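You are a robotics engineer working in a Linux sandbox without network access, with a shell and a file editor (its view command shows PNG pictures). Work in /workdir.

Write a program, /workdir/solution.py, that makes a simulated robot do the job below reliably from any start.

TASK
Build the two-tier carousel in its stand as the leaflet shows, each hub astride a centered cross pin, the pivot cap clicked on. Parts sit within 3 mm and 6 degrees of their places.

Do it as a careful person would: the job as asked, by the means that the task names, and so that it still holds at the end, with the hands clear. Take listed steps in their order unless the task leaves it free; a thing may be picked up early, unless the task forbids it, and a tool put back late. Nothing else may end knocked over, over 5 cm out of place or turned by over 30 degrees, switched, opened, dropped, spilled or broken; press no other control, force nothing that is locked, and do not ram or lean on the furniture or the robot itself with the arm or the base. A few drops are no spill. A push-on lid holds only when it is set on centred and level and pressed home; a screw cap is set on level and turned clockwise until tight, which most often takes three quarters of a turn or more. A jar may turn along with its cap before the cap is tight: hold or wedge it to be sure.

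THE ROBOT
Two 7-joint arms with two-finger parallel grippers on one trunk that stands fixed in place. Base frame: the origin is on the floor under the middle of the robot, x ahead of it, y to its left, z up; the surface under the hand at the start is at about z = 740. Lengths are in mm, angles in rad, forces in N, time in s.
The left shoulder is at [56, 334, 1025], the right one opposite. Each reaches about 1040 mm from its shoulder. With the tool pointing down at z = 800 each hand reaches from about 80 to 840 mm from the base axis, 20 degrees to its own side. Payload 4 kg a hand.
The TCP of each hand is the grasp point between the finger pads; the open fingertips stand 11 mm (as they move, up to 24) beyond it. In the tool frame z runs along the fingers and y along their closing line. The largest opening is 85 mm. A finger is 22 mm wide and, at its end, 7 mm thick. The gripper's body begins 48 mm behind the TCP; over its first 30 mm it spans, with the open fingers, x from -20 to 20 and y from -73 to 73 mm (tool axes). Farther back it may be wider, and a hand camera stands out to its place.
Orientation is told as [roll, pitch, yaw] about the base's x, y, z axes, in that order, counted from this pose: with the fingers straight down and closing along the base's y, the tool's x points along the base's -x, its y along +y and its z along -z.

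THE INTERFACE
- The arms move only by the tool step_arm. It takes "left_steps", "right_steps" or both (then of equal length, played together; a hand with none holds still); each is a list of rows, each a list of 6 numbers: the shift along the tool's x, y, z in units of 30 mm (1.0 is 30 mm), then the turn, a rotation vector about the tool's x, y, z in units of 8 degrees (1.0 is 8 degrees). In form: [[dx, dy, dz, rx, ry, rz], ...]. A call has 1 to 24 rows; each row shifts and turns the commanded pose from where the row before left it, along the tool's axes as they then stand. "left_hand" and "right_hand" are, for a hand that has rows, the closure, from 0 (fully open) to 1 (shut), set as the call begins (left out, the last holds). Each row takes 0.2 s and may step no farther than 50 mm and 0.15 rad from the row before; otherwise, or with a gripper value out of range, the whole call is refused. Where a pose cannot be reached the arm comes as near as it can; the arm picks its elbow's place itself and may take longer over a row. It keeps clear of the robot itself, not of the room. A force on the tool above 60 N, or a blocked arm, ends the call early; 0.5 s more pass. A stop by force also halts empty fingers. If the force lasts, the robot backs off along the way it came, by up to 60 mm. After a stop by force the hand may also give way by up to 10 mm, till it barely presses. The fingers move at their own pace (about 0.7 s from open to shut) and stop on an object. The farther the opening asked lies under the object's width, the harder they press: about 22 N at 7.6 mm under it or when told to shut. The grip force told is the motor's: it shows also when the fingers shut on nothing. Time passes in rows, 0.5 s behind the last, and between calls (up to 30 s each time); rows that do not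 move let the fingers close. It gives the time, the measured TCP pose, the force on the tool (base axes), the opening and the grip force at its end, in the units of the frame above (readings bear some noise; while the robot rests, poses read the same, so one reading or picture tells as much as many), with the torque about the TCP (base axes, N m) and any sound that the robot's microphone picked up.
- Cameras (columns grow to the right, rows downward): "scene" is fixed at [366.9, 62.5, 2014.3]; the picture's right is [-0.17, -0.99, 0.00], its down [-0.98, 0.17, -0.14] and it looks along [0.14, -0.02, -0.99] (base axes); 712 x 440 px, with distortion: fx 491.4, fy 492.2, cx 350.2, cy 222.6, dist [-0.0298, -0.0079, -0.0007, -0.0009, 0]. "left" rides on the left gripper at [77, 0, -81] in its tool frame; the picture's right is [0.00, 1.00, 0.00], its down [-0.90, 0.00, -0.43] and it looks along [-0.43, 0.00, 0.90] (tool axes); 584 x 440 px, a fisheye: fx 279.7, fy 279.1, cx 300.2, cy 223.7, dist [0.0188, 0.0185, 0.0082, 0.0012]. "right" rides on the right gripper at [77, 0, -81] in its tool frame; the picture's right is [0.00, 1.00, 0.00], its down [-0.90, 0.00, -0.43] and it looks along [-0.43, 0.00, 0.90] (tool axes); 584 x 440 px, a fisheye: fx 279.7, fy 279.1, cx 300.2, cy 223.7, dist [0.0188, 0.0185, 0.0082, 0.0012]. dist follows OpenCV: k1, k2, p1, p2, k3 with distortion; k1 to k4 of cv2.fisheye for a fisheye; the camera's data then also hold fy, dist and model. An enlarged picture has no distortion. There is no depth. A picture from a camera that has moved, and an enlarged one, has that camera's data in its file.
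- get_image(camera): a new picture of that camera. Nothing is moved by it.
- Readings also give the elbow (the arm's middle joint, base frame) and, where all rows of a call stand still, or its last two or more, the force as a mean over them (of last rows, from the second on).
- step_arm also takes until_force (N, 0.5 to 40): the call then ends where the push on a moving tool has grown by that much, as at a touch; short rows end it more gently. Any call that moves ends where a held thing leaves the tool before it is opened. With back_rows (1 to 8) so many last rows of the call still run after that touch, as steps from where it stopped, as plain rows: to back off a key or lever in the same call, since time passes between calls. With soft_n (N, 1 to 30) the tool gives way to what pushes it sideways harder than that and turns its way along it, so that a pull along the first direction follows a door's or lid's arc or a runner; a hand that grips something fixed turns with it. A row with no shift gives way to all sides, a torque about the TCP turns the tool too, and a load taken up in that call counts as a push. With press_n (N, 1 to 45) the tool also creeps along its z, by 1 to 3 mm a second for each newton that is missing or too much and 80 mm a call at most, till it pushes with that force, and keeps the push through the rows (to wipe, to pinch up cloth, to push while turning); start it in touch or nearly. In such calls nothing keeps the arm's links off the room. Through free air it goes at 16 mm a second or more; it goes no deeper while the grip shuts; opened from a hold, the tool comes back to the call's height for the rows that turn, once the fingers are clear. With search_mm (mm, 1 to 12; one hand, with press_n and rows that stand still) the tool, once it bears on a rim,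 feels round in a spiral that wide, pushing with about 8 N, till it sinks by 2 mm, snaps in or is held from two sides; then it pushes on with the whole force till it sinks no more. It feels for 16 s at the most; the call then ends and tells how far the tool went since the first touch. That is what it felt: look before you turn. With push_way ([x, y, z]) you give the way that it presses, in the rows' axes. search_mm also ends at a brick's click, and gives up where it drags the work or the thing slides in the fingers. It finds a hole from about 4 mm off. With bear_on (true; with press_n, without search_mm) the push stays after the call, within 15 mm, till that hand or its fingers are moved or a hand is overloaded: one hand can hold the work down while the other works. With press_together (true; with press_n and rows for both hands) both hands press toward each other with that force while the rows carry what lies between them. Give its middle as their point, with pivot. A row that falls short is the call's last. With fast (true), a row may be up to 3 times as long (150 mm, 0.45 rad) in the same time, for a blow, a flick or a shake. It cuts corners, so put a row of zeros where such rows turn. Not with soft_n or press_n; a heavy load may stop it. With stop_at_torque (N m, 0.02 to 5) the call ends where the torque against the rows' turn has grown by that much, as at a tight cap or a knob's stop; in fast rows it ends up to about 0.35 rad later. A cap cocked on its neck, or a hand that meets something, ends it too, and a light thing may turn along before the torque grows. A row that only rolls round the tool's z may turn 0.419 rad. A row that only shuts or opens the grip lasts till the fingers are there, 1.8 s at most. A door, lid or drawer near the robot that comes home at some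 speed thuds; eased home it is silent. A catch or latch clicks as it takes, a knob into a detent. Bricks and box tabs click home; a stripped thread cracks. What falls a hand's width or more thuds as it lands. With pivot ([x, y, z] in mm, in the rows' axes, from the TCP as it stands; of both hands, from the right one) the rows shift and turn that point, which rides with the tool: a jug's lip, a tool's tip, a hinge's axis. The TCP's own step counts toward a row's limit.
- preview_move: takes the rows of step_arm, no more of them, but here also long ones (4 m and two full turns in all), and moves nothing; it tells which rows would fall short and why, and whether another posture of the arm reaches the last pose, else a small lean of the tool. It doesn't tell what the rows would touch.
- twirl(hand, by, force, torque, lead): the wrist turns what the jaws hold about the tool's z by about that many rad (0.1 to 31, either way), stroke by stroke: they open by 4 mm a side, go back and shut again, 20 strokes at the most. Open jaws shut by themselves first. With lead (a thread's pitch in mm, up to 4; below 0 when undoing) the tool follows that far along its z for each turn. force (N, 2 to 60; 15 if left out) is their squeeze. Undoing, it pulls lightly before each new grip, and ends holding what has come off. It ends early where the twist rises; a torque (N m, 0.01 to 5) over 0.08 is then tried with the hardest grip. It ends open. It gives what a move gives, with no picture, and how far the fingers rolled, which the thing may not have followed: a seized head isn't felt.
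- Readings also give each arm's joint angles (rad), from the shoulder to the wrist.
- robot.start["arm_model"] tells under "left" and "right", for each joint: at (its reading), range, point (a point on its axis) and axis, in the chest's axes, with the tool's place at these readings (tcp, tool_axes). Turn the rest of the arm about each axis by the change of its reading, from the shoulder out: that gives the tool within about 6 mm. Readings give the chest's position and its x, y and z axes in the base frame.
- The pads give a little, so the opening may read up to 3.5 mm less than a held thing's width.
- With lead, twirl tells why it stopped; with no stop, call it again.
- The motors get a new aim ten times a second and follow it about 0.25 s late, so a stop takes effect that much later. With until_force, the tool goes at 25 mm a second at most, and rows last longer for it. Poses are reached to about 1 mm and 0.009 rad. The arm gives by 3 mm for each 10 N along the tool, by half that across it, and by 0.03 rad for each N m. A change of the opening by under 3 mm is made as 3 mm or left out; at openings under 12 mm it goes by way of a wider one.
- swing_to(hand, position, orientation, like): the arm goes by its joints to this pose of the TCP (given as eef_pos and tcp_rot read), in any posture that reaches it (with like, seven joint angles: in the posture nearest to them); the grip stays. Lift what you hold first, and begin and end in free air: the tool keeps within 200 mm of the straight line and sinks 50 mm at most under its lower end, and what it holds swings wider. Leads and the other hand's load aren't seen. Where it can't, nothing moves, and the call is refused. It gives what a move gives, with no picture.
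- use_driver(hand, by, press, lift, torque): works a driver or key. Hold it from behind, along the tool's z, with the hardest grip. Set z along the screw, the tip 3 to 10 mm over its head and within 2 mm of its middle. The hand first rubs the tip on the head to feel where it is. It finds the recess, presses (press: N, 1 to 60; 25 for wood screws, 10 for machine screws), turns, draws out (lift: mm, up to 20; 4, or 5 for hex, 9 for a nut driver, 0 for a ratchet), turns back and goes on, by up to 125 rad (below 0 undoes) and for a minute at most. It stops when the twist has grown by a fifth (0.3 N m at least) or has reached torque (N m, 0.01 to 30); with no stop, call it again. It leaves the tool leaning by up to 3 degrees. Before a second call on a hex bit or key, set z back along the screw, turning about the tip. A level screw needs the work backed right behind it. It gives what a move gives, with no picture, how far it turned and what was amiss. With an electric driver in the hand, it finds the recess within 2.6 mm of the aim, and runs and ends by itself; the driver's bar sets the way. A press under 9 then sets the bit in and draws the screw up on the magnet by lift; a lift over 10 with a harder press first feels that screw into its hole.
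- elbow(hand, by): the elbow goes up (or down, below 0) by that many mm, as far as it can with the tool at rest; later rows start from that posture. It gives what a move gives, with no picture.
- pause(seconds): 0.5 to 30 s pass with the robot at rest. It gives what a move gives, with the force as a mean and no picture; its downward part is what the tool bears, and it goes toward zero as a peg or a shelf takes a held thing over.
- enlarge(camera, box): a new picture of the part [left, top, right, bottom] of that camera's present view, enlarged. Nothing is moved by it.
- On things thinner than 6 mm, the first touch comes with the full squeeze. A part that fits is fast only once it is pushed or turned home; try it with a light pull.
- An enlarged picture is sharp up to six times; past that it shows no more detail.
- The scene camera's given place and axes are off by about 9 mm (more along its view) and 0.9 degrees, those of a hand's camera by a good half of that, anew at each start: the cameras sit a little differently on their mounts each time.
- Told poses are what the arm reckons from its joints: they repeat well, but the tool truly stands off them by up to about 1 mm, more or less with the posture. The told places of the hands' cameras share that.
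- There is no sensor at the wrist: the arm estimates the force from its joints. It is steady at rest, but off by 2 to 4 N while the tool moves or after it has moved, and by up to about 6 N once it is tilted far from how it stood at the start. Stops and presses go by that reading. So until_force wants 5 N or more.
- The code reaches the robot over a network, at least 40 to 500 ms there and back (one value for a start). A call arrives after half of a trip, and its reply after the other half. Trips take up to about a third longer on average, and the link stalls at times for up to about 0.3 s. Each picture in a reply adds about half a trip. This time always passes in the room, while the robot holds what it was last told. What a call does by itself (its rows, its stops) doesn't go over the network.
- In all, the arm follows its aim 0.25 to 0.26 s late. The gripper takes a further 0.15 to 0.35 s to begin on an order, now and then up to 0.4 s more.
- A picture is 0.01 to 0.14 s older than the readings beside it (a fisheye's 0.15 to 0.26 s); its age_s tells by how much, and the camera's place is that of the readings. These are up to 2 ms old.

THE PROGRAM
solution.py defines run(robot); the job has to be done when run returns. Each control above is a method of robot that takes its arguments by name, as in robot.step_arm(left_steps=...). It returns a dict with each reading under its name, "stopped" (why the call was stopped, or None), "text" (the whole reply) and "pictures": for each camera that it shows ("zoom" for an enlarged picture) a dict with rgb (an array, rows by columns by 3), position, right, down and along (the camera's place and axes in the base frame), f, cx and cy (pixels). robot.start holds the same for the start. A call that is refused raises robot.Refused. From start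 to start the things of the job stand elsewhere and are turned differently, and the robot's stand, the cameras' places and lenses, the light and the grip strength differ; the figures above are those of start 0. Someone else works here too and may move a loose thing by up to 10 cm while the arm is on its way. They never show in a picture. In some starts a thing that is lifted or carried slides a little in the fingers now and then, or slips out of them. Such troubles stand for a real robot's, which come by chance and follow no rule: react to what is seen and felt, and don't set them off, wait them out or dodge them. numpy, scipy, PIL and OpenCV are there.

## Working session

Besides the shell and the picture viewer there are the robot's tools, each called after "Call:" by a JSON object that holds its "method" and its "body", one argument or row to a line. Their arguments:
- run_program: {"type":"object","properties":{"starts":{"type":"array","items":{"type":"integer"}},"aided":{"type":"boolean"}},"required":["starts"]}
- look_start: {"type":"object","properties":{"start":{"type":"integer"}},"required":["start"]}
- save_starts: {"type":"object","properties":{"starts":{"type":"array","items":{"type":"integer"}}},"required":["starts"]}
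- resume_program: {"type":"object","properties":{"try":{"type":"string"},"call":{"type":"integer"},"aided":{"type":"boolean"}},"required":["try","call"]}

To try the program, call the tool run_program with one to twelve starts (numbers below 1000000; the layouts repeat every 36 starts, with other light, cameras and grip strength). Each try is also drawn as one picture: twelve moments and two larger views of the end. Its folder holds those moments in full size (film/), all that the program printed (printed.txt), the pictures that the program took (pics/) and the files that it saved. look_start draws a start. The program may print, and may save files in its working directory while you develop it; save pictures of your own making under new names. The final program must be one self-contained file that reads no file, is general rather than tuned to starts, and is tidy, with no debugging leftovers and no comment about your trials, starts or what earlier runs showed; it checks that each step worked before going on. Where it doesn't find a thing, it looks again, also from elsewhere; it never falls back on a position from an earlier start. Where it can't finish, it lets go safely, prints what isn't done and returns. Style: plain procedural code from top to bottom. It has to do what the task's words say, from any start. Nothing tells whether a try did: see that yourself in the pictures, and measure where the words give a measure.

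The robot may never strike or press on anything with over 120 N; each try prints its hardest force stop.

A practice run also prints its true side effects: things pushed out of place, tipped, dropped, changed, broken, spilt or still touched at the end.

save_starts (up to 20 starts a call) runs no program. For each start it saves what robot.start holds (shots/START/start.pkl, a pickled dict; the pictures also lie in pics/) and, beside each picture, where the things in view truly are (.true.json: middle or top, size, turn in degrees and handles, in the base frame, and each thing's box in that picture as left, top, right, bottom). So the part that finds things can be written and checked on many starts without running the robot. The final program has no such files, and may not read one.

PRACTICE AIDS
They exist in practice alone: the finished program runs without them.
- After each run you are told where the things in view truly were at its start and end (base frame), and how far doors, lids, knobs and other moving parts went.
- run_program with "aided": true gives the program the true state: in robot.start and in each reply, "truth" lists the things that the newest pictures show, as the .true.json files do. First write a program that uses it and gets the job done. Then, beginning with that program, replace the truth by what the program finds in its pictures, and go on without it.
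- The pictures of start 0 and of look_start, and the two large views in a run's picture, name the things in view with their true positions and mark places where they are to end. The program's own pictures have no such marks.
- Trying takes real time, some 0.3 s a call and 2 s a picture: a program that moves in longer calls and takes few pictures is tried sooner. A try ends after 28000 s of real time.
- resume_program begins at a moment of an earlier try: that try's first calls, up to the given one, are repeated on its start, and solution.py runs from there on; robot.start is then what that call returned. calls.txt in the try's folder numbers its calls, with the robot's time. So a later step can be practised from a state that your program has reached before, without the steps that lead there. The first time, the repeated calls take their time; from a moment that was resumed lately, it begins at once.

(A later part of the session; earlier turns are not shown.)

```bash
cd /workdir && cat src/c_arms.py src/d_find.py
```

```text
# ---------------------------------------------------------------- talking to the robot

HANDS = ("right", "left")
ROW_UNITS = np.array([30.0] * 3 + [math.radians(8)] * 3)
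session = {"random": np.random.default_rng(0)}
now, aim, opening = {}, {}, {}
parts, held, fitted, job = {}, {}, {}, {}


class Trouble(Exception):
    """A step did not go as it should."""


class NoWay(Trouble):
    """An arm cannot get to a place."""


class Lost(Trouble):
    """The part in work is not where it was taken to be."""


class Slip(Lost):
    """A part has left the hand."""


def kind_of(name):
    return name.split()[0]


def other_hand(hand):
    return HANDS[hand == "right"]


def call(control, **arguments):
    """Works one of the robot's controls, and returns why it stopped short, if it did."""
    now.update(getattr(session["robot"], control)(**arguments))
    session["at rest"] = control in ("pause", "enlarge")
    job["clicked"] = job.get("clicked") or any(sound in now["text"] for sound in ("snap", "click"))
    for hand, (name, in_hand) in list(held.items()):
        if "left the tool" in now["text"] or now[hand + "_width"] < opening[hand] - 3:
            del held[hand]
            parts[name], aim[hand] = tool(hand) @ in_hand, tool(hand)
            raise Slip("the %s slipped out of the fingers" % name)
    return now["stopped"] or ("out of reach" if "out of reach" in now["text"] else None)


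def rest():
    if not session["at rest"]:
        call("pause", seconds=0.5)


def tool(hand):
    pose = shift(*now[hand + "_eef_pos"])
    pose[:3, :3] = Rotation.from_euler("xyz", now[hand + "_tcp_rot"]).as_matrix()
    return pose @ lean(0)


def joints(hand):
    return np.array(now[hand + "_joint angles"], float)


def move(hand, goal, pace=25.0, **options):
    """Takes the tool straight to a pose, by at most pace mm a row. Returns why it stopped short, if it did."""
    start, way = aim[hand], gap(aim[hand], goal)
    count = max(1, math.ceil(norm(way[:3]) / pace), math.ceil(norm(way[3:]) / 0.1))
    poses = [start @ nudge(way * k / count) for k in range(count + 1)]
    rows = [(gap(a, b) / ROW_UNITS).tolist() for a, b in zip(poses, poses[1:])]
    for first in range(0, count, 24):
        stopped = call("step_arm", **{hand + "_steps": rows[first:first + 24]}, **options)
        if stopped:
            done = np.clip(gap(start, tool(hand))[:3] @ way[:3] / max(way[:3] @ way[:3], 1e-6), 0, 1)
            aim[hand] = start @ nudge(way * done) if "on the row's line" in stopped else tool(hand)
            return stopped
    aim[hand] = goal
    return None


def settle(hand, goal):
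    """Takes the tool gently to a pose, and makes up for it where the arm sags. Returns why it stopped short, if it did."""
    stopped = move(hand, goal, 4, until_force=8)
    for _ in range(0 if stopped else 2):
        rest()
        miss = goal[:3, 3] - tool(hand)[:3, 3]
        if not 1.0 < norm(miss) < 2.5:
            break
        move(hand, shift(*(miss - 0.4 * unit(miss))) @ goal)
        aim[hand] = goal
    return stopped


def grip(hand, width):
    if width != opening[hand]:
        opening[hand] = width
        call("step_arm", **{hand + "_steps": [[0.0] * 6], hand + "_hand": 1 - width / 85})


def look(hand, point, radius, floor=0.0):
    """An enlarged picture of the ball round a point; edges below the floor are taken as hidden."""
    rest()
    lens = session["lenses"][hand]
    ray = carry(inv(tool(hand) @ MOUNT @ nudge(mount_error[hand])), point)
    middle = [lens["cx"], lens["cy"]] + lens["f"] * math.atan2(norm(ray[:2]), ray[2]) * unit(ray[:2])
    half = np.clip(lens["f"] * math.atan(radius / norm(ray)), 48, 170)
    corner = np.clip(middle - half, 0, np.array(lens["rgb"].shape[1::-1]) - 2 * half)
    call("enlarge", camera=hand, box=[int(v) for v in np.r_[corner, corner + 2 * half]])
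    picture, where = now["pictures"]["zoom"], tool(hand)
    axes = np.transpose([picture["right"], picture["down"], picture["along"]])
    where[:3, :3] = Rotation.from_matrix(axes @ MOUNT[:3, :3].T).as_matrix()
    return dict(hand=hand, tool=where, width=now[hand + "_width"], f=picture["f"], centre=np.array([picture["cx"], picture["cy"]]),
                image=np.log(picture["rgb"].astype(np.float32) + 12), floor=floor,
                load=[(kind_of(held[hand][0]), where @ held[hand][1])] if hand in held else [])


# ---------------------------------------------------------------- planning the arms' ways

ARM_RADIUS = 52.0
TRUNK = solid([((-400, -120, 0), (0, 120, 2000)), ((0, -390, 0), (115, -275, 1060)), ((0, 275, 0), (115, 390, 1060))])
LEAFLET = solid([((0, -1000, 0), (500, 1000, 330))])
arms, furniture = {}, [(TRUNK, np.eye(4))]


def learn_arm(hand, start):
    told = start["arm_model"][hand]
    chest = shift(*start["chest position"])
    chest[:3, :3] = np.transpose(start["chest axes"])
    points, axes = carry(chest, told["point"]), unit(np.array(told["axis"]) @ chest[:3, :3].T)
    twists = np.zeros((7, 4, 4))
    twists[:, :3, :3] = np.cross(np.eye(3), axes[:, None])
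    twists[:, :3, 3] = np.cross(points, axes)
    end = shift(*told["tcp"])
    end[:3, :3] = Rotation.from_matrix(np.transpose(told["tool_axes"])).as_matrix()
    arms[hand] = dict(at=np.array(told["at"]), range=np.array(told["range"]), points=points, axes=axes, twists=twists, tool=chest @ end)


def forward(hand, q):
    """Tool poses, joint places and joint axes for a batch of joint angles."""
    arm = arms[hand]
    angle = (np.atleast_2d(q) - arm["at"])[..., None, None]
    frames = np.eye(4) + np.sin(angle) * arm["twists"] + (1 - np.cos(angle)) * (arm["twists"] @ arm["twists"])
    for joint in range(1, 7):
        frames[:, joint] = frames[:, joint - 1] @ frames[:, joint]
    points, axes = (np.einsum("njab,jb->nja", frames[..., :3, :3], arm[key]) for key in ("points", "axes"))
    return frames[:, -1] @ arm["tool"], points + frames[..., :3, 3], axes


def solve(hand, q, goals, rounds):
    """Joint angles near q for the goals, with the elbow up, and whether they reach them."""
    readiness = np.array([1, 1, 1, 1, 2, 2, 6])
    for _ in range(rounds):
        poses, points, axes = forward(hand, q)
        twist = Rotation.from_matrix(goals[:, :3, :3] @ poses[:, :3, :3].transpose(0, 2, 1)).as_rotvec()
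        error = np.c_[(goals[:, :3, 3] - poses[:, :3, 3]) / 300, twist]
        effect = np.concatenate([np.cross(axes, poses[:, None, :3, 3] - points) / 300, axes], 2)
        eased = effect * readiness[:, None]
        step = (eased @ np.linalg.solve(effect.transpose(0, 2, 1) @ eased + 2e-3 * np.eye(6), error[..., None]))[..., 0]
        q = q + step / np.maximum(1, 1.5 * np.abs(step).max(1, keepdims=True))
        q[:, [1, 3]] = np.maximum(q[:, [1, 3]], [-0.6, 0.05])
    return q, norm(error, axis=1) < 0.004


def arm_spine(points):
    """Points along the middle of the upper arm, the forearm and the wrist."""
    ends = np.stack([points[:, 2], points[:, 3], points[:, 5], points[:, 5] + 1.05 * (points[:, 6] - points[:, 5])], 1)
    share = np.linspace(0, 1, 8)[:, None, None]
    return (ends[:, None, :-1] * (1 - share) + ends[:, None, 1:] * share).reshape(len(points), -1, 3)


def clearance(hand, q, width, load=None, skip=(), floor=FOAM_Z):
    """How near the arm, the hand and its load (name, pose in the hand) come to other things: a row a posture, a column a thing."""
    poses, points, _ = forward(hand, q)
    body = hand_skin(width)
    if load:
        body = np.vstack([body, carry(load[1], MODELS[kind_of(load[0])]["skin"])])
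    spine = arm_spine(points)
    cloud = np.concatenate([spine, body @ poses[:, :3, :3].transpose(0, 2, 1) + poses[:, None, :3, 3]], 1)
    girth = np.r_[np.full(spine.shape[1], ARM_RADIUS), np.where(body[:, 2] < -45, 4, 0)]
    low, high = cloud.min(1) - 2 * ARM_RADIUS, cloud.max(1) + 2 * ARM_RADIUS
    room = [(cloud[..., 2] - floor - girth).min(1)]
    for shape, pose in furniture + [(MODELS[kind_of(name)], pose) for name, pose in parts.items() if name not in skip]:
        free = np.full(cloud.shape[:2], 2 * ARM_RADIUS)
        if np.any(np.all((low < pose[:3, 3] + shape["size"]) & (high > pose[:3, 3] - shape["size"]), 1)):
            near = np.abs(cloud - pose[:3, 3]).max(-1) < shape["size"] + 2 * ARM_RADIUS
            free[near] = distance(shape, pose, cloud[near])
        room.append((free - girth).min(1))
    other = other_hand(hand)
    if other not in skip:
        wrist = carry(tool(other), [(0, 0, -20), (0, 0, -75), (40, 0, -115)])
        other_spine = np.vstack([arm_spine(forward(other, joints(other))[1])[0], wrist])
        room.append((cKDTree(other_spine).query(cloud, distance_upper_bound=200)[0] - 1.5 * ARM_RADIUS - girth).min(1))
    return np.minimum(np.transpose(room), ARM_RADIUS)


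def slack(hand, q):
    """How far each posture is from the ends of the joints' ranges and from a stretched elbow."""
    limits = arms[hand]["range"]
    return np.minimum(np.minimum(q - limits[:, 0], limits[:, 1] - q).min(1) - 0.08, q[:, 3] - 0.3)


def postures(hand, ways, width, skip=(), floor=FOAM_Z):
    """For each way (tool poses passed in turn): the best posture to begin it in, and its ease, 0 if there is none."""
    ways, arm = np.array(ways), arms[hand]
    swivel = np.tile([-1.0, -0.5, 0, 0.5, 1.0], len(ways))
    goals = np.repeat(ways, 5, 0)
    wrist = goals[:, 0, :3, 3] - 309 * goals[:, 0, :3, 2] - arm["points"][1]
    q = np.tile([0, 0.7, 0, 1.4, 0, 1.0, 0], (len(goals), 1))
    q[:, 0], q[:, 2] = arm["axes"][0, 2] * np.arctan2(wrist[:, 1], wrist[:, 0]) + swivel, 0.8 * swivel
    q = (solve(hand, q, goals[:, 0], 16)[0] + math.pi) % (2 * math.pi) - math.pi
    passed, margin = [], np.full(len(q), 0.4)
    for goal in goals.transpose(1, 0, 2, 3):
        q, reached = solve(hand, q, goal, 6)
        margin = np.min([margin, slack(hand, q), np.abs(q[:, 5]) + 0.05, np.where(reached, 1, -1)], 0)
        passed.append(q)
    ease = np.maximum(margin / 0.4, 0)
    if ease.any():
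        room = np.min([clearance(hand, q[ease > 0], width, None, skip, floor) for q in passed], (0, 2))
        ease[ease > 0] *= np.clip(room / 25, 0, 1) ** 0.5
    ease *= np.exp(-0.1 * np.abs(swivel) - 0.08 * np.abs(passed[0] - joints(hand)).max(1))
    best = ease.reshape(-1, 5).argmax(1) + 5 * np.arange(len(ways))
    return passed[0][best], ease[best]


def farthest(hand, poses):
    """The last in a row of poses, leading away from the present one, that the arm gets to without coming close to anything."""
    poses = np.array([aim[hand], *poses])
    q, reached = solve(hand, np.tile(joints(hand), (len(poses), 1)), poses, 8)
    room = clearance(hand, q, opening[hand], held.get(hand))
    free = reached & (slack(hand, q) > -0.1) & np.all(room > np.minimum(room[0] - 1, 8), 1)
    return poses[np.argmin(np.r_[free[1:], False])]


def waypoints(hand, ends):
    """Postures to pass through: backed off from either end, raised from there, and scattered between the two."""
    random = session["random"]
    exits = np.array(list(product((0, 1), (0, 55, 120), (0, 60, 130, 220, 330))))
    share = np.r_[exits[:, 0], np.clip(random.uniform(-0.2, 1.2, 210), 0, 1)][:, None]
    between = ends[0] + share * (ends[1] - ends[0])
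    poses = forward(hand, between)[0]
    poses[:30, :3, 3] += np.outer(exits[:, 2], [0, 0, 1]) - exits[:, 1:2] * poses[:30, :3, 2]
    poses[30:, :3, 3] += random.uniform([-160, -130, -60], [100, 130, 380], (210, 3))
    scattered = between[140:] + random.normal([0, -0.15, 0, 0, 0, 0, 0], [0.2, 0.2, 0.2, 0.2, 0.4, 0.4, 0.4], (100, 7))
    return np.vstack([solve(hand, between[:140], poses[:140], 10)[0], scattered])


def passable(hand, a, b, needed):
    """Whether the straight joint move from a to b keeps near a straight line and leaves the room needed."""
    q = np.linspace(a, b, 4 + int(np.abs(a - b) @ [35, 35, 25, 25, 15, 15, 6]))
    places = forward(hand, q)[0][:, :3, 3]
    return (norm(places - np.linspace(places[0], places[-1], len(q)), axis=1).max() < 150
            and places[:, 2].min() > places[[0, -1], 2].min() - 35
            and all(np.all(clearance(hand, some, opening[hand], held.get(hand)) > needed) for some in (q[2::5], q)))


def route(hand, goal):
    """Postures that lead from the present one to the goal by straight joint moves that touch nothing; none if no way is found."""
    ends = np.array([joints(hand), goal])
    nodes = waypoints(hand, ends)
    nodes = np.vstack([ends, nodes[slack(hand, nodes) > 0]])
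    room = clearance(hand, nodes, opening[hand], held.get(hand))
    usable = np.all(room > np.clip(room[:2].min(0) - 2, 10, 28), 1)
    usable[:2] = True
    nodes, room = nodes[usable], room[usable]
    apart = np.abs(nodes[:, None] - nodes)
    length = apart.max(-1) + 0.3 * apart[..., :4].sum(-1)
    tight = np.maximum(0, 30 - room.min(1)) / 15
    cleared, blocked = np.zeros((2, *length.shape), bool)
    for _ in range(300):
        risk = (0.03 * blocked.sum(0)[:, None] * apart[..., :6].max(-1) ** 2 + tight[:, None]) * ~cleared
        before, path = dijkstra((0.5 + length + risk + risk.T) * ~blocked, indices=1, return_predecessors=True)[1], [0]
        if before[0] < 0:
            break
        while path[-1] != 1:
            path.append(before[path[-1]])
        legs = [leg for leg in zip(path, path[1:]) if not cleared[leg]]
        if not legs:
            return nodes[path]
        a, b = max(legs, key=lambda leg: risk[leg] + risk[leg[::-1]])
        verdict = cleared if passable(hand, nodes[a], nodes[b], np.minimum(24, np.minimum(room[a], room[b]) - 3)) else blocked
        verdict[a, b] = verdict[b, a] = True
    return []


def swing(hand, posture, goal=None, splits=4):
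    """One straight joint move. A long one, or one that the arm refuses, is made in halves."""
    pose = forward(hand, posture)[0][0] if goal is None else goal
    if np.abs(posture - joints(hand)).max() < 1.8 or not splits:
        angles = Rotation.from_matrix((pose @ lean(0))[:3, :3]).as_euler("xyz")
        try:
            stopped = call("swing_to", hand=hand, position=pose[:3, 3].tolist(), orientation=angles.tolist(), like=posture.tolist())
        except session["robot"].Refused:
            if not splits:
                raise Trouble("the %s arm refuses its way" % hand)
        else:
            aim[hand] = tool(hand) if stopped else pose
            if stopped:
                raise Trouble("the %s arm was stopped on its way: %s" % (hand, stopped))
            return
    swing(hand, (joints(hand) + posture) / 2, None, splits - 1)
    swing(hand, posture, goal, splits - 1)


def begin(hand, ways, liking=1.0, **surroundings):
    """Swings the arm, round whatever is in between, to the start of the easiest of these ways. Returns that way's number."""
    q, ease = postures(hand, ways, opening[hand], **surroundings)
    ease *= liking
    if ease.max() <= 0:
        raise NoWay("a place is out of the %s arm's reach" % hand)
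    for _ in range(8):
        best = np.argmax(ease)
        session["path"] = route(hand, q[best])
        if len(session["path"]):
            for node in session["path"][1:-1]:
                swing(hand, node)
            swing(hand, q[best], ways[best][0])
            return best
        ease[np.abs(q - q[best]).max(1) < 0.6] /= 2
    raise NoWay("there is no free way for the %s arm" % hand)


def handier(ways, liking=1.0):
    """The hand that follows one of these ways most easily. The other one is taken out of its way."""
    hand = max(HANDS, key=lambda hand: np.max(postures(hand, ways, opening[hand], HANDS)[1] * liking))
    park(other_hand(hand))
    return hand


def park(hand):
    place = shift(300, 520 if hand == "left" else -520, 1080)
    if hand not in held and norm(tool(hand)[:3, 3] - place[:3, 3]) > 20:
        begin(hand, [[place @ turn(z=k * math.pi / 4) @ lean(0)] for k in range(8)])
# ---------------------------------------------------------------- finding the parts

SEEN, CLEARLY = 0.3, 0.4


def overlook(hand, point, height=310.0):
    """A picture from above of what lies round a point."""
    choices = [(turn(z=k * math.pi) @ way, math.exp(-2 * abs(tilt)))
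               for k in range(2) for tilt in (0.0, 0.2, -0.2, 0.4, -0.4, 0.6, -0.6) for way in (turn(y=tilt), turn(x=tilt))]
    begin(hand, [[shift(*point) @ way @ lean(0) @ shift(z=-height)] for way, _ in choices], np.array([liking for _, liking in choices]))
    return look(hand, point, 300)


def level_grid(low, high, z, pitch):
    x, y = np.meshgrid(np.arange(low[0], high[0], pitch), np.arange(low[1], high[1], pitch))
    return np.dstack([x, y, np.full_like(x, z)])


def paleness(image):
    """0 on the wood, about 0.4 on the foam and about 1 on the parts, whatever the shadows."""
    blue = cv2.GaussianBlur(image[..., 2] - image[..., 0], (0, 0), 1.0)
    return np.clip((blue - np.percentile(blue, 10)) / 0.45, 0, 1.4)


def speckle(image):
    grey = image.mean(-1)
    grain = np.abs(grey - cv2.GaussianBlur(grey, (0, 0), 2.0))
    return cv2.medianBlur(np.clip(grain * 3000, 0, 255).astype(np.uint8), 9) * (paleness(image) < 0.75) / np.float32(255)


def mosaic(views, grid, layer):
    """A map of what a layer of the pictures shows at the grid's points, mostly as seen from straight above."""
    total, weights = np.zeros(grid.shape[:2], np.float32), np.full(grid.shape[:2], 1e-12, np.float32)
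    for view in views:
        pixels = project(view, grid)[0]
        weight = unit(camera_pose(view)[:3, 3] - grid)[..., 2] ** 40 * past_fingers(view, grid)
        total += weight * sample(layer(view["image"]), pixels)
        weights += weight
    return total / weights


def outlines(lying, views, low, high, count):
    """The poses, clearest first, at which the views show a pale patch as long and wide as these edge points."""
    pitch = 1.5
    lowest, highest = lying.min(0), lying.max(0)
    middle, half = (lowest + highest) / 2, (highest - lowest)[:2] / 2
    grid = level_grid(low, high, middle[2], pitch)
    pale = mosaic(views, grid, paleness)
    size = pale.shape[::-1]
    side = int(math.hypot(*size))
    depth = np.clip(half, 3, 7)
    beyond = 1 + 0.12 * (highest - lowest)[2] + 3
    angles = np.arange(0, math.pi, np.clip(0.7 * (half.min() + 2) / half.max(), 0.05, 0.2))
    scores = []
    for angle in angles:
        onto = cv2.getRotationMatrix2D((size[0] / 2, size[1] / 2), math.degrees(angle), 1)
        onto[:, 2] += (side - np.array(size)) / 2
        turned, steps = cv2.warpAffine(pale, onto, (side, side), borderMode=cv2.BORDER_REPLICATE), []
        for axis in (0, 1):
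            length = 2 * max(half[1 - axis] - 0.6 * half[axis], 0.4 * half[1 - axis], 1.5)
            strips = cv2.blur(turned, tuple(int(v / pitch) | 1 for v in np.roll([depth[axis], length], axis)))
            inner, outer = round((half[axis] - depth[axis] / 2 - 0.5) / pitch), round((half[axis] + beyond) / pitch)
            steps += [np.roll(strips, way * inner, 1 - axis) - np.roll(strips, way * outer, 1 - axis) for way in (1, -1)]
        scores.append(cv2.warpAffine(reduce(np.minimum, steps) / 2 + sum(steps) / 8, onto, size, flags=cv2.WARP_INVERSE_MAP))
    best, found = np.max(scores, 0), []
    for _ in range(count):
        row, column = np.unravel_index(best.argmax(), best.shape)
        if best[row, column] < 0.12:
            break
        angle = angles[np.argmax([score[row, column] for score in scores])]
        found.append(shift(*grid[row, column, :2]) @ turn(z=angle) @ shift(*-middle[:2]))
        best[np.all(np.abs(carry(inv(found[-1]), grid) - middle)[..., :2] < half + 12, -1)] = 0
    return found


def past_fingers(view, points):
    pixels = project(view, points)[0]
    return in_picture(view, pixels) & (pixels[..., 1] - view["centre"][1] < 0.17 * view["f"])


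def sightings(kinds, resting, views, low, high, count):
    """Up to count parts, of these like-sized kinds, that rest so (a pose at x = y = 0) between low and high and are not yet known.

    Each is told as its pose and its support for each of the kinds. The last view is the present one: what it shows is enlarged.
    """
    floor = SOCKET_Z - 20 if kinds == ["socket"] else floor_under(kinds[0], resting)
    lying = carry(resting, MODELS[kinds[0]]["runs"].reshape(-1, 3))
    lying = lying[lying[:, 2] > floor - 1]
    found = []
    for place in outlines(lying, views, low, high, count + 12):
        middle = shift(*carry(place, (lying.min(0) + lying.max(0)) / 2))
        plumb = middle[:3, 3] + np.outer([-20, -10, 0, 10, 20], [0, 0, 1])
        if len(found) == count or any(distance(MODELS[kind_of(name)], pose, plumb).min() < 5 for name, pose in parts.items()):
            continue
        near = sorted(views, key=lambda view: norm(project(view, middle[:3, 3])[0] - 292))
        near = [dict(view, floor=floor) for view in near[:2]]
        spun = [middle @ turn(z=spin) @ inv(middle) @ place @ resting for spin in (0, math.pi, *np.arange(0.27, QUARTER, 0.27))]
        balls = [focus(kinds[0], guess) for guess in spun[:dict(tray=0, pole=2).get(kinds[0], 1)]]
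        closer = [look(views[-1]["hand"], point, radius + 10, floor) for point, radius in balls if past_fingers(views[-1], point)]
        fits = {}
        for kind in kinds:
            square = kind in ("socket", "hub", "tray")
            spread = [4, 4, 0.7, 0.005, 0.005, 0.15 if square else 0.02 if kind == "pole" else 0.05]
            guesses = spun[:1] + spun[2:] if square else spun[:2] if kind == "pole" else spun[:1]
            pose = max((fit(kind, guess, closer or near[:1], spread, middle) for guess in guesses), key=lambda result: result[1])[0]
            fits[kind] = fit(kind, pose, closer or near, np.multiply(spread, 0.5), middle)
        if clearness(fits) > SEEN:
            found.append(fits)
    return found


def clearness(fits):
    return max(support for _, support in fits.values())


def calibrate(hand, spot):
    """Finds how a camera sits on its mount, from the speckles of the foam round a spot as several poses show them.

    Tells whether it saw enough of them.
    """
    stops = [(0, 0, -95, 0, 0, 0.9), (0, 0, -95, 0, 0, 0), (0, 0, -95, 0, 0, -0.9), (0, 0, -200, 0, 0, -0.9), (0, 0, -200, 0, 0, 0.9),
             (-30, 50, -135, 0, 0, 0), (30, -50, -135, 0, 0, 0), (0, 0, -120, 0, 0.4, 0), (0, 0, -120, 0, -0.3, 0)]
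    outward = spot - arms[hand]["points"][1]
    above = [shift(*spot) @ turn(z=math.atan2(outward[1], outward[0])) @ lean(tilt) @ turn(z=math.pi) for tilt in (0.1, 0.3, 0.5)]
    ways, views = [[pose @ nudge(stop) for stop in stops] for pose in above], []
    for pose in ways[begin(hand, ways, np.array([1, 0.8, 0.6]))]:
        move(hand, pose, 45)
        views.append(look(hand, spot, 0.5 * norm(pose[:3, 3] - spot) + 40))
    grid, sift, marks = level_grid(spot - 100, spot + 100, FOAM_Z, 0.4), cv2.SIFT_create(1500, contrastThreshold=0.02), []
    for view in views:
        grey = np.exp(sample(view["image"], project(view, grid)[0])).mean(-1)
        keys, codes = sift.detectAndCompute(np.clip(grey * 100 / np.median(grey), 0, 255).astype(np.uint8), None)
        points = grid[0, 0] + 0.4 * np.array([(*key.pt, 0) for key in keys])
        marks.append((points, project(view, points)[0], codes))
    pairs = []
    for i, j in combinations(range(len(views)), 2):
        found = cv2.BFMatcher().knnMatch(marks[i][2], marks[j][2], k=2)
        same = np.array([(a.queryIdx, a.trainIdx) for a, b in found if a.distance < 0.7 * b.distance], int).reshape(-1, 2)
        if len(same) >= 15:
            apart = marks[i][0][same[:, 0]] - marks[j][0][same[:, 1]]
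            same = same[norm(apart - np.median(apart, 0), axis=1) < 4]
        if len(same) >= 15:
            same = same[::max(1, len(same) // 80)]
            pairs.append((views[i], marks[i][1][same[:, 0]], views[j], marks[j][1][same[:, 1]]))
    if len(pairs) < 12:
        return False

    def on_foam(view, pixels, z):
        camera = camera_pose(view)
        rays = np.c_[(pixels - view["centre"]) / view["f"], np.ones(len(pixels))] @ camera[:3, :3].T
        return (camera[:2, 3] + rays[:, :2] * (z - camera[2, 3]) / rays[:, 2:]).ravel()

    def mismatch(x):
        mount_error[hand] = x[:6]
        z = FOAM_Z + x[6]
        return np.concatenate([on_foam(a, in_a, z) - on_foam(b, in_b, z) for a, in_a, b, in_b in pairs] + [np.full(50, 0.3 * x[6])])

    mount_error[hand] = least_squares(mismatch, np.zeros(7), loss="soft_l1", f_scale=0.3, x_scale=[1, 1, 1] + [0.005] * 3 + [1]).x[:6]
    return True


TABLE_LOW, TABLE_HIGH = (170, -760), (900, 660)
SURVEY = {"left": ((400, 330), (720, 140), (720, 400)), "right": ((400, -130), (400, -480), (720, -480), (720, -150))}
LYING = turn(x=QUARTER)
RESTINGS = dict(
    tray=[shift(z=TABLE_Z)], socket=[shift(z=SOCKET_Z)], partition=[shift(z=771)],
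    pole=[shift(z=z) @ LYING for z in (781.5, FOAM_Z + POLE_R, TABLE_Z + POLE_R)],
    pin=[shift(z=z) @ LYING for z in (775, FOAM_Z + 3, TABLE_Z + 3)],
    **dict.fromkeys(("hub", "collar", "cap"), [shift(z=FOAM_Z), shift(z=TABLE_Z)]))
STOCK = [(["tray"], 2), (["socket"], 1), (["pole"], 1), (["partition"], 8), (["hub", "collar"], 2), (["pin"], 2), (["cap"], 1)]


def survey():
    """Looks the table over, calibrates both cameras on the foam mats and notes where the parts are."""
    views, mats = [], {}
    for hand, side in (("left", 1), ("right", -1)):
        park(other_hand(hand))
        own = [overlook(hand, np.array([x, y, FOAM_Z])) for x, y in SURVEY[hand]]
        grid = level_grid(TABLE_LOW, TABLE_HIGH, FOAM_Z, 3)
        foam = cv2.blur(mosaic(own, grid, speckle), (31, 61)) * (side * grid[..., 1] > 0)
        mats[hand] = grid[foam > 0.75 * foam.max()].mean(0)
        furniture[1:] = [(LEAFLET, shift(mats[hand][0] + 85, 0, TABLE_Z) @ turn(y=0.47))]
        if not any(calibrate(hand, mats[hand] + aside) for aside in ((0, 0, 0), (-25, 50, 0), (-25, -50, 0))):
            raise Trouble("the %s camera cannot be calibrated" % hand)
        views += own + [overlook(hand, mats[hand], 280)]
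    seen = []
    for kinds, count in STOCK:
        seen.append(sightings(kinds, RESTINGS[kinds[0]][0], views, TABLE_LOW, TABLE_HIGH, count * len(kinds)))
        enrol(kinds, count, seen[-1])
    for (kinds, count), found in zip(STOCK, seen):
        while len(found) < count * len(kinds):
            found.append(search(kinds, mats["left" if kinds == ["partition"] else "right"]))
            enrol(kinds, count, found)
    across = math.atan2(parts["pole"][0, 2], -parts["pole"][1, 2])
    for name in ("hub 1", "hub 2"):
        parts[name] = squared(parts[name], across)


def enrol(kinds, count, found):
    """Gives the parts found their kinds, by their looks, and their numbers, by their places."""
    found = sorted(found, key=lambda fits: fits[kinds[-1]][1] - fits[kinds[0]][1])
    for kind, some in zip(kinds, (found[:count], found[count:])):
        poses = sorted((fits[kind][0] for fits in some), key=lambda pose: pose[0, 3] if kind == "pin" else -pose[1, 3])
        for number, pose in enumerate(poses, 1):
            parts[kind if count == 1 else "%s %d" % (kind, number)] = pose


def squared(pose, bearing):
    """The pose of a square part, turned by quarters so that it heads nearest to a bearing."""
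    return pose @ turn(z=QUARTER * round((bearing - heading(pose)) / QUARTER))


def look_down(point):
    """A picture from above by a hand that is free."""
    hand = other_hand(*held) if held else "left" if point[1] > 0 else "right"
    park(other_hand(hand))
    return overlook(hand, point, 280)


def search(kinds, spot):
    """Looks for a part that is not yet known: round a spot from three sides, and then all over the table."""
    spots = [np.array([x, y, FOAM_Z]) for hand in HANDS for x, y in SURVEY[hand]]
    near = [np.r_[spot[:2] + aside, FOAM_Z] for aside in ((0, 0), (-40, -90), (-40, 90))]
    for point in near + sorted(spots, key=lambda point: norm(point - spot)):
        try:
            views = [look_down(point)]
        except NoWay:
            continue
        found = [fits for resting in RESTINGS[kinds[0]] for fits in sightings(kinds, resting, views, point - 260, point + 260, 2)]
        best = max(found, key=clearness, default=None)
        if best and clearness(best) > (SEEN if kinds == ["tray"] else CLEARLY - 0.04):
            return best
    raise Trouble("a %s is not to be found" % " or ".join(kinds))


def refind(name):
    """Finds a loose part that is not where it was."""
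    kind, last = kind_of(name), parts.pop(name)
    try:
        pose = search([kind], carry(last, MODELS[kind]["skin"].mean(0)))[kind][0]
        last = squared(pose, heading(last)) if kind in ("hub", "socket") else pose
    finally:
        parts[name] = last


def riders(name):
    return [rider for other, base in fitted.items() if base == name for rider in [other] + riders(other)]


def displace(name, change):
    """Notes that a part has moved, together with what sits on it."""
    for moved in [name] + riders(name):
        parts[moved] = change @ parts[moved]


def refind_stand():
    """Looks from above whether the stand has moved."""
    if not fitted:
        refind("socket")
        return
    top = ["socket", *[name for name in fitted if kind_of(name) == "tray"]][-1]
    view = dict(look_down(parts[top][:3, 3]), floor=parts[top][2, 3] - 20)
    pose, support = max((fit(kind_of(top), shift(x, y) @ parts[top], [view], [4, 4, 0.3, 0.001, 0.001, 0.04], None, [("pole", parts["pole"])])
                         for x, y in product((0, -15, 15), repeat=2)), key=lambda result: result[1])
    if support > SEEN:
        displace("socket", pose @ inv(parts[top]))
```

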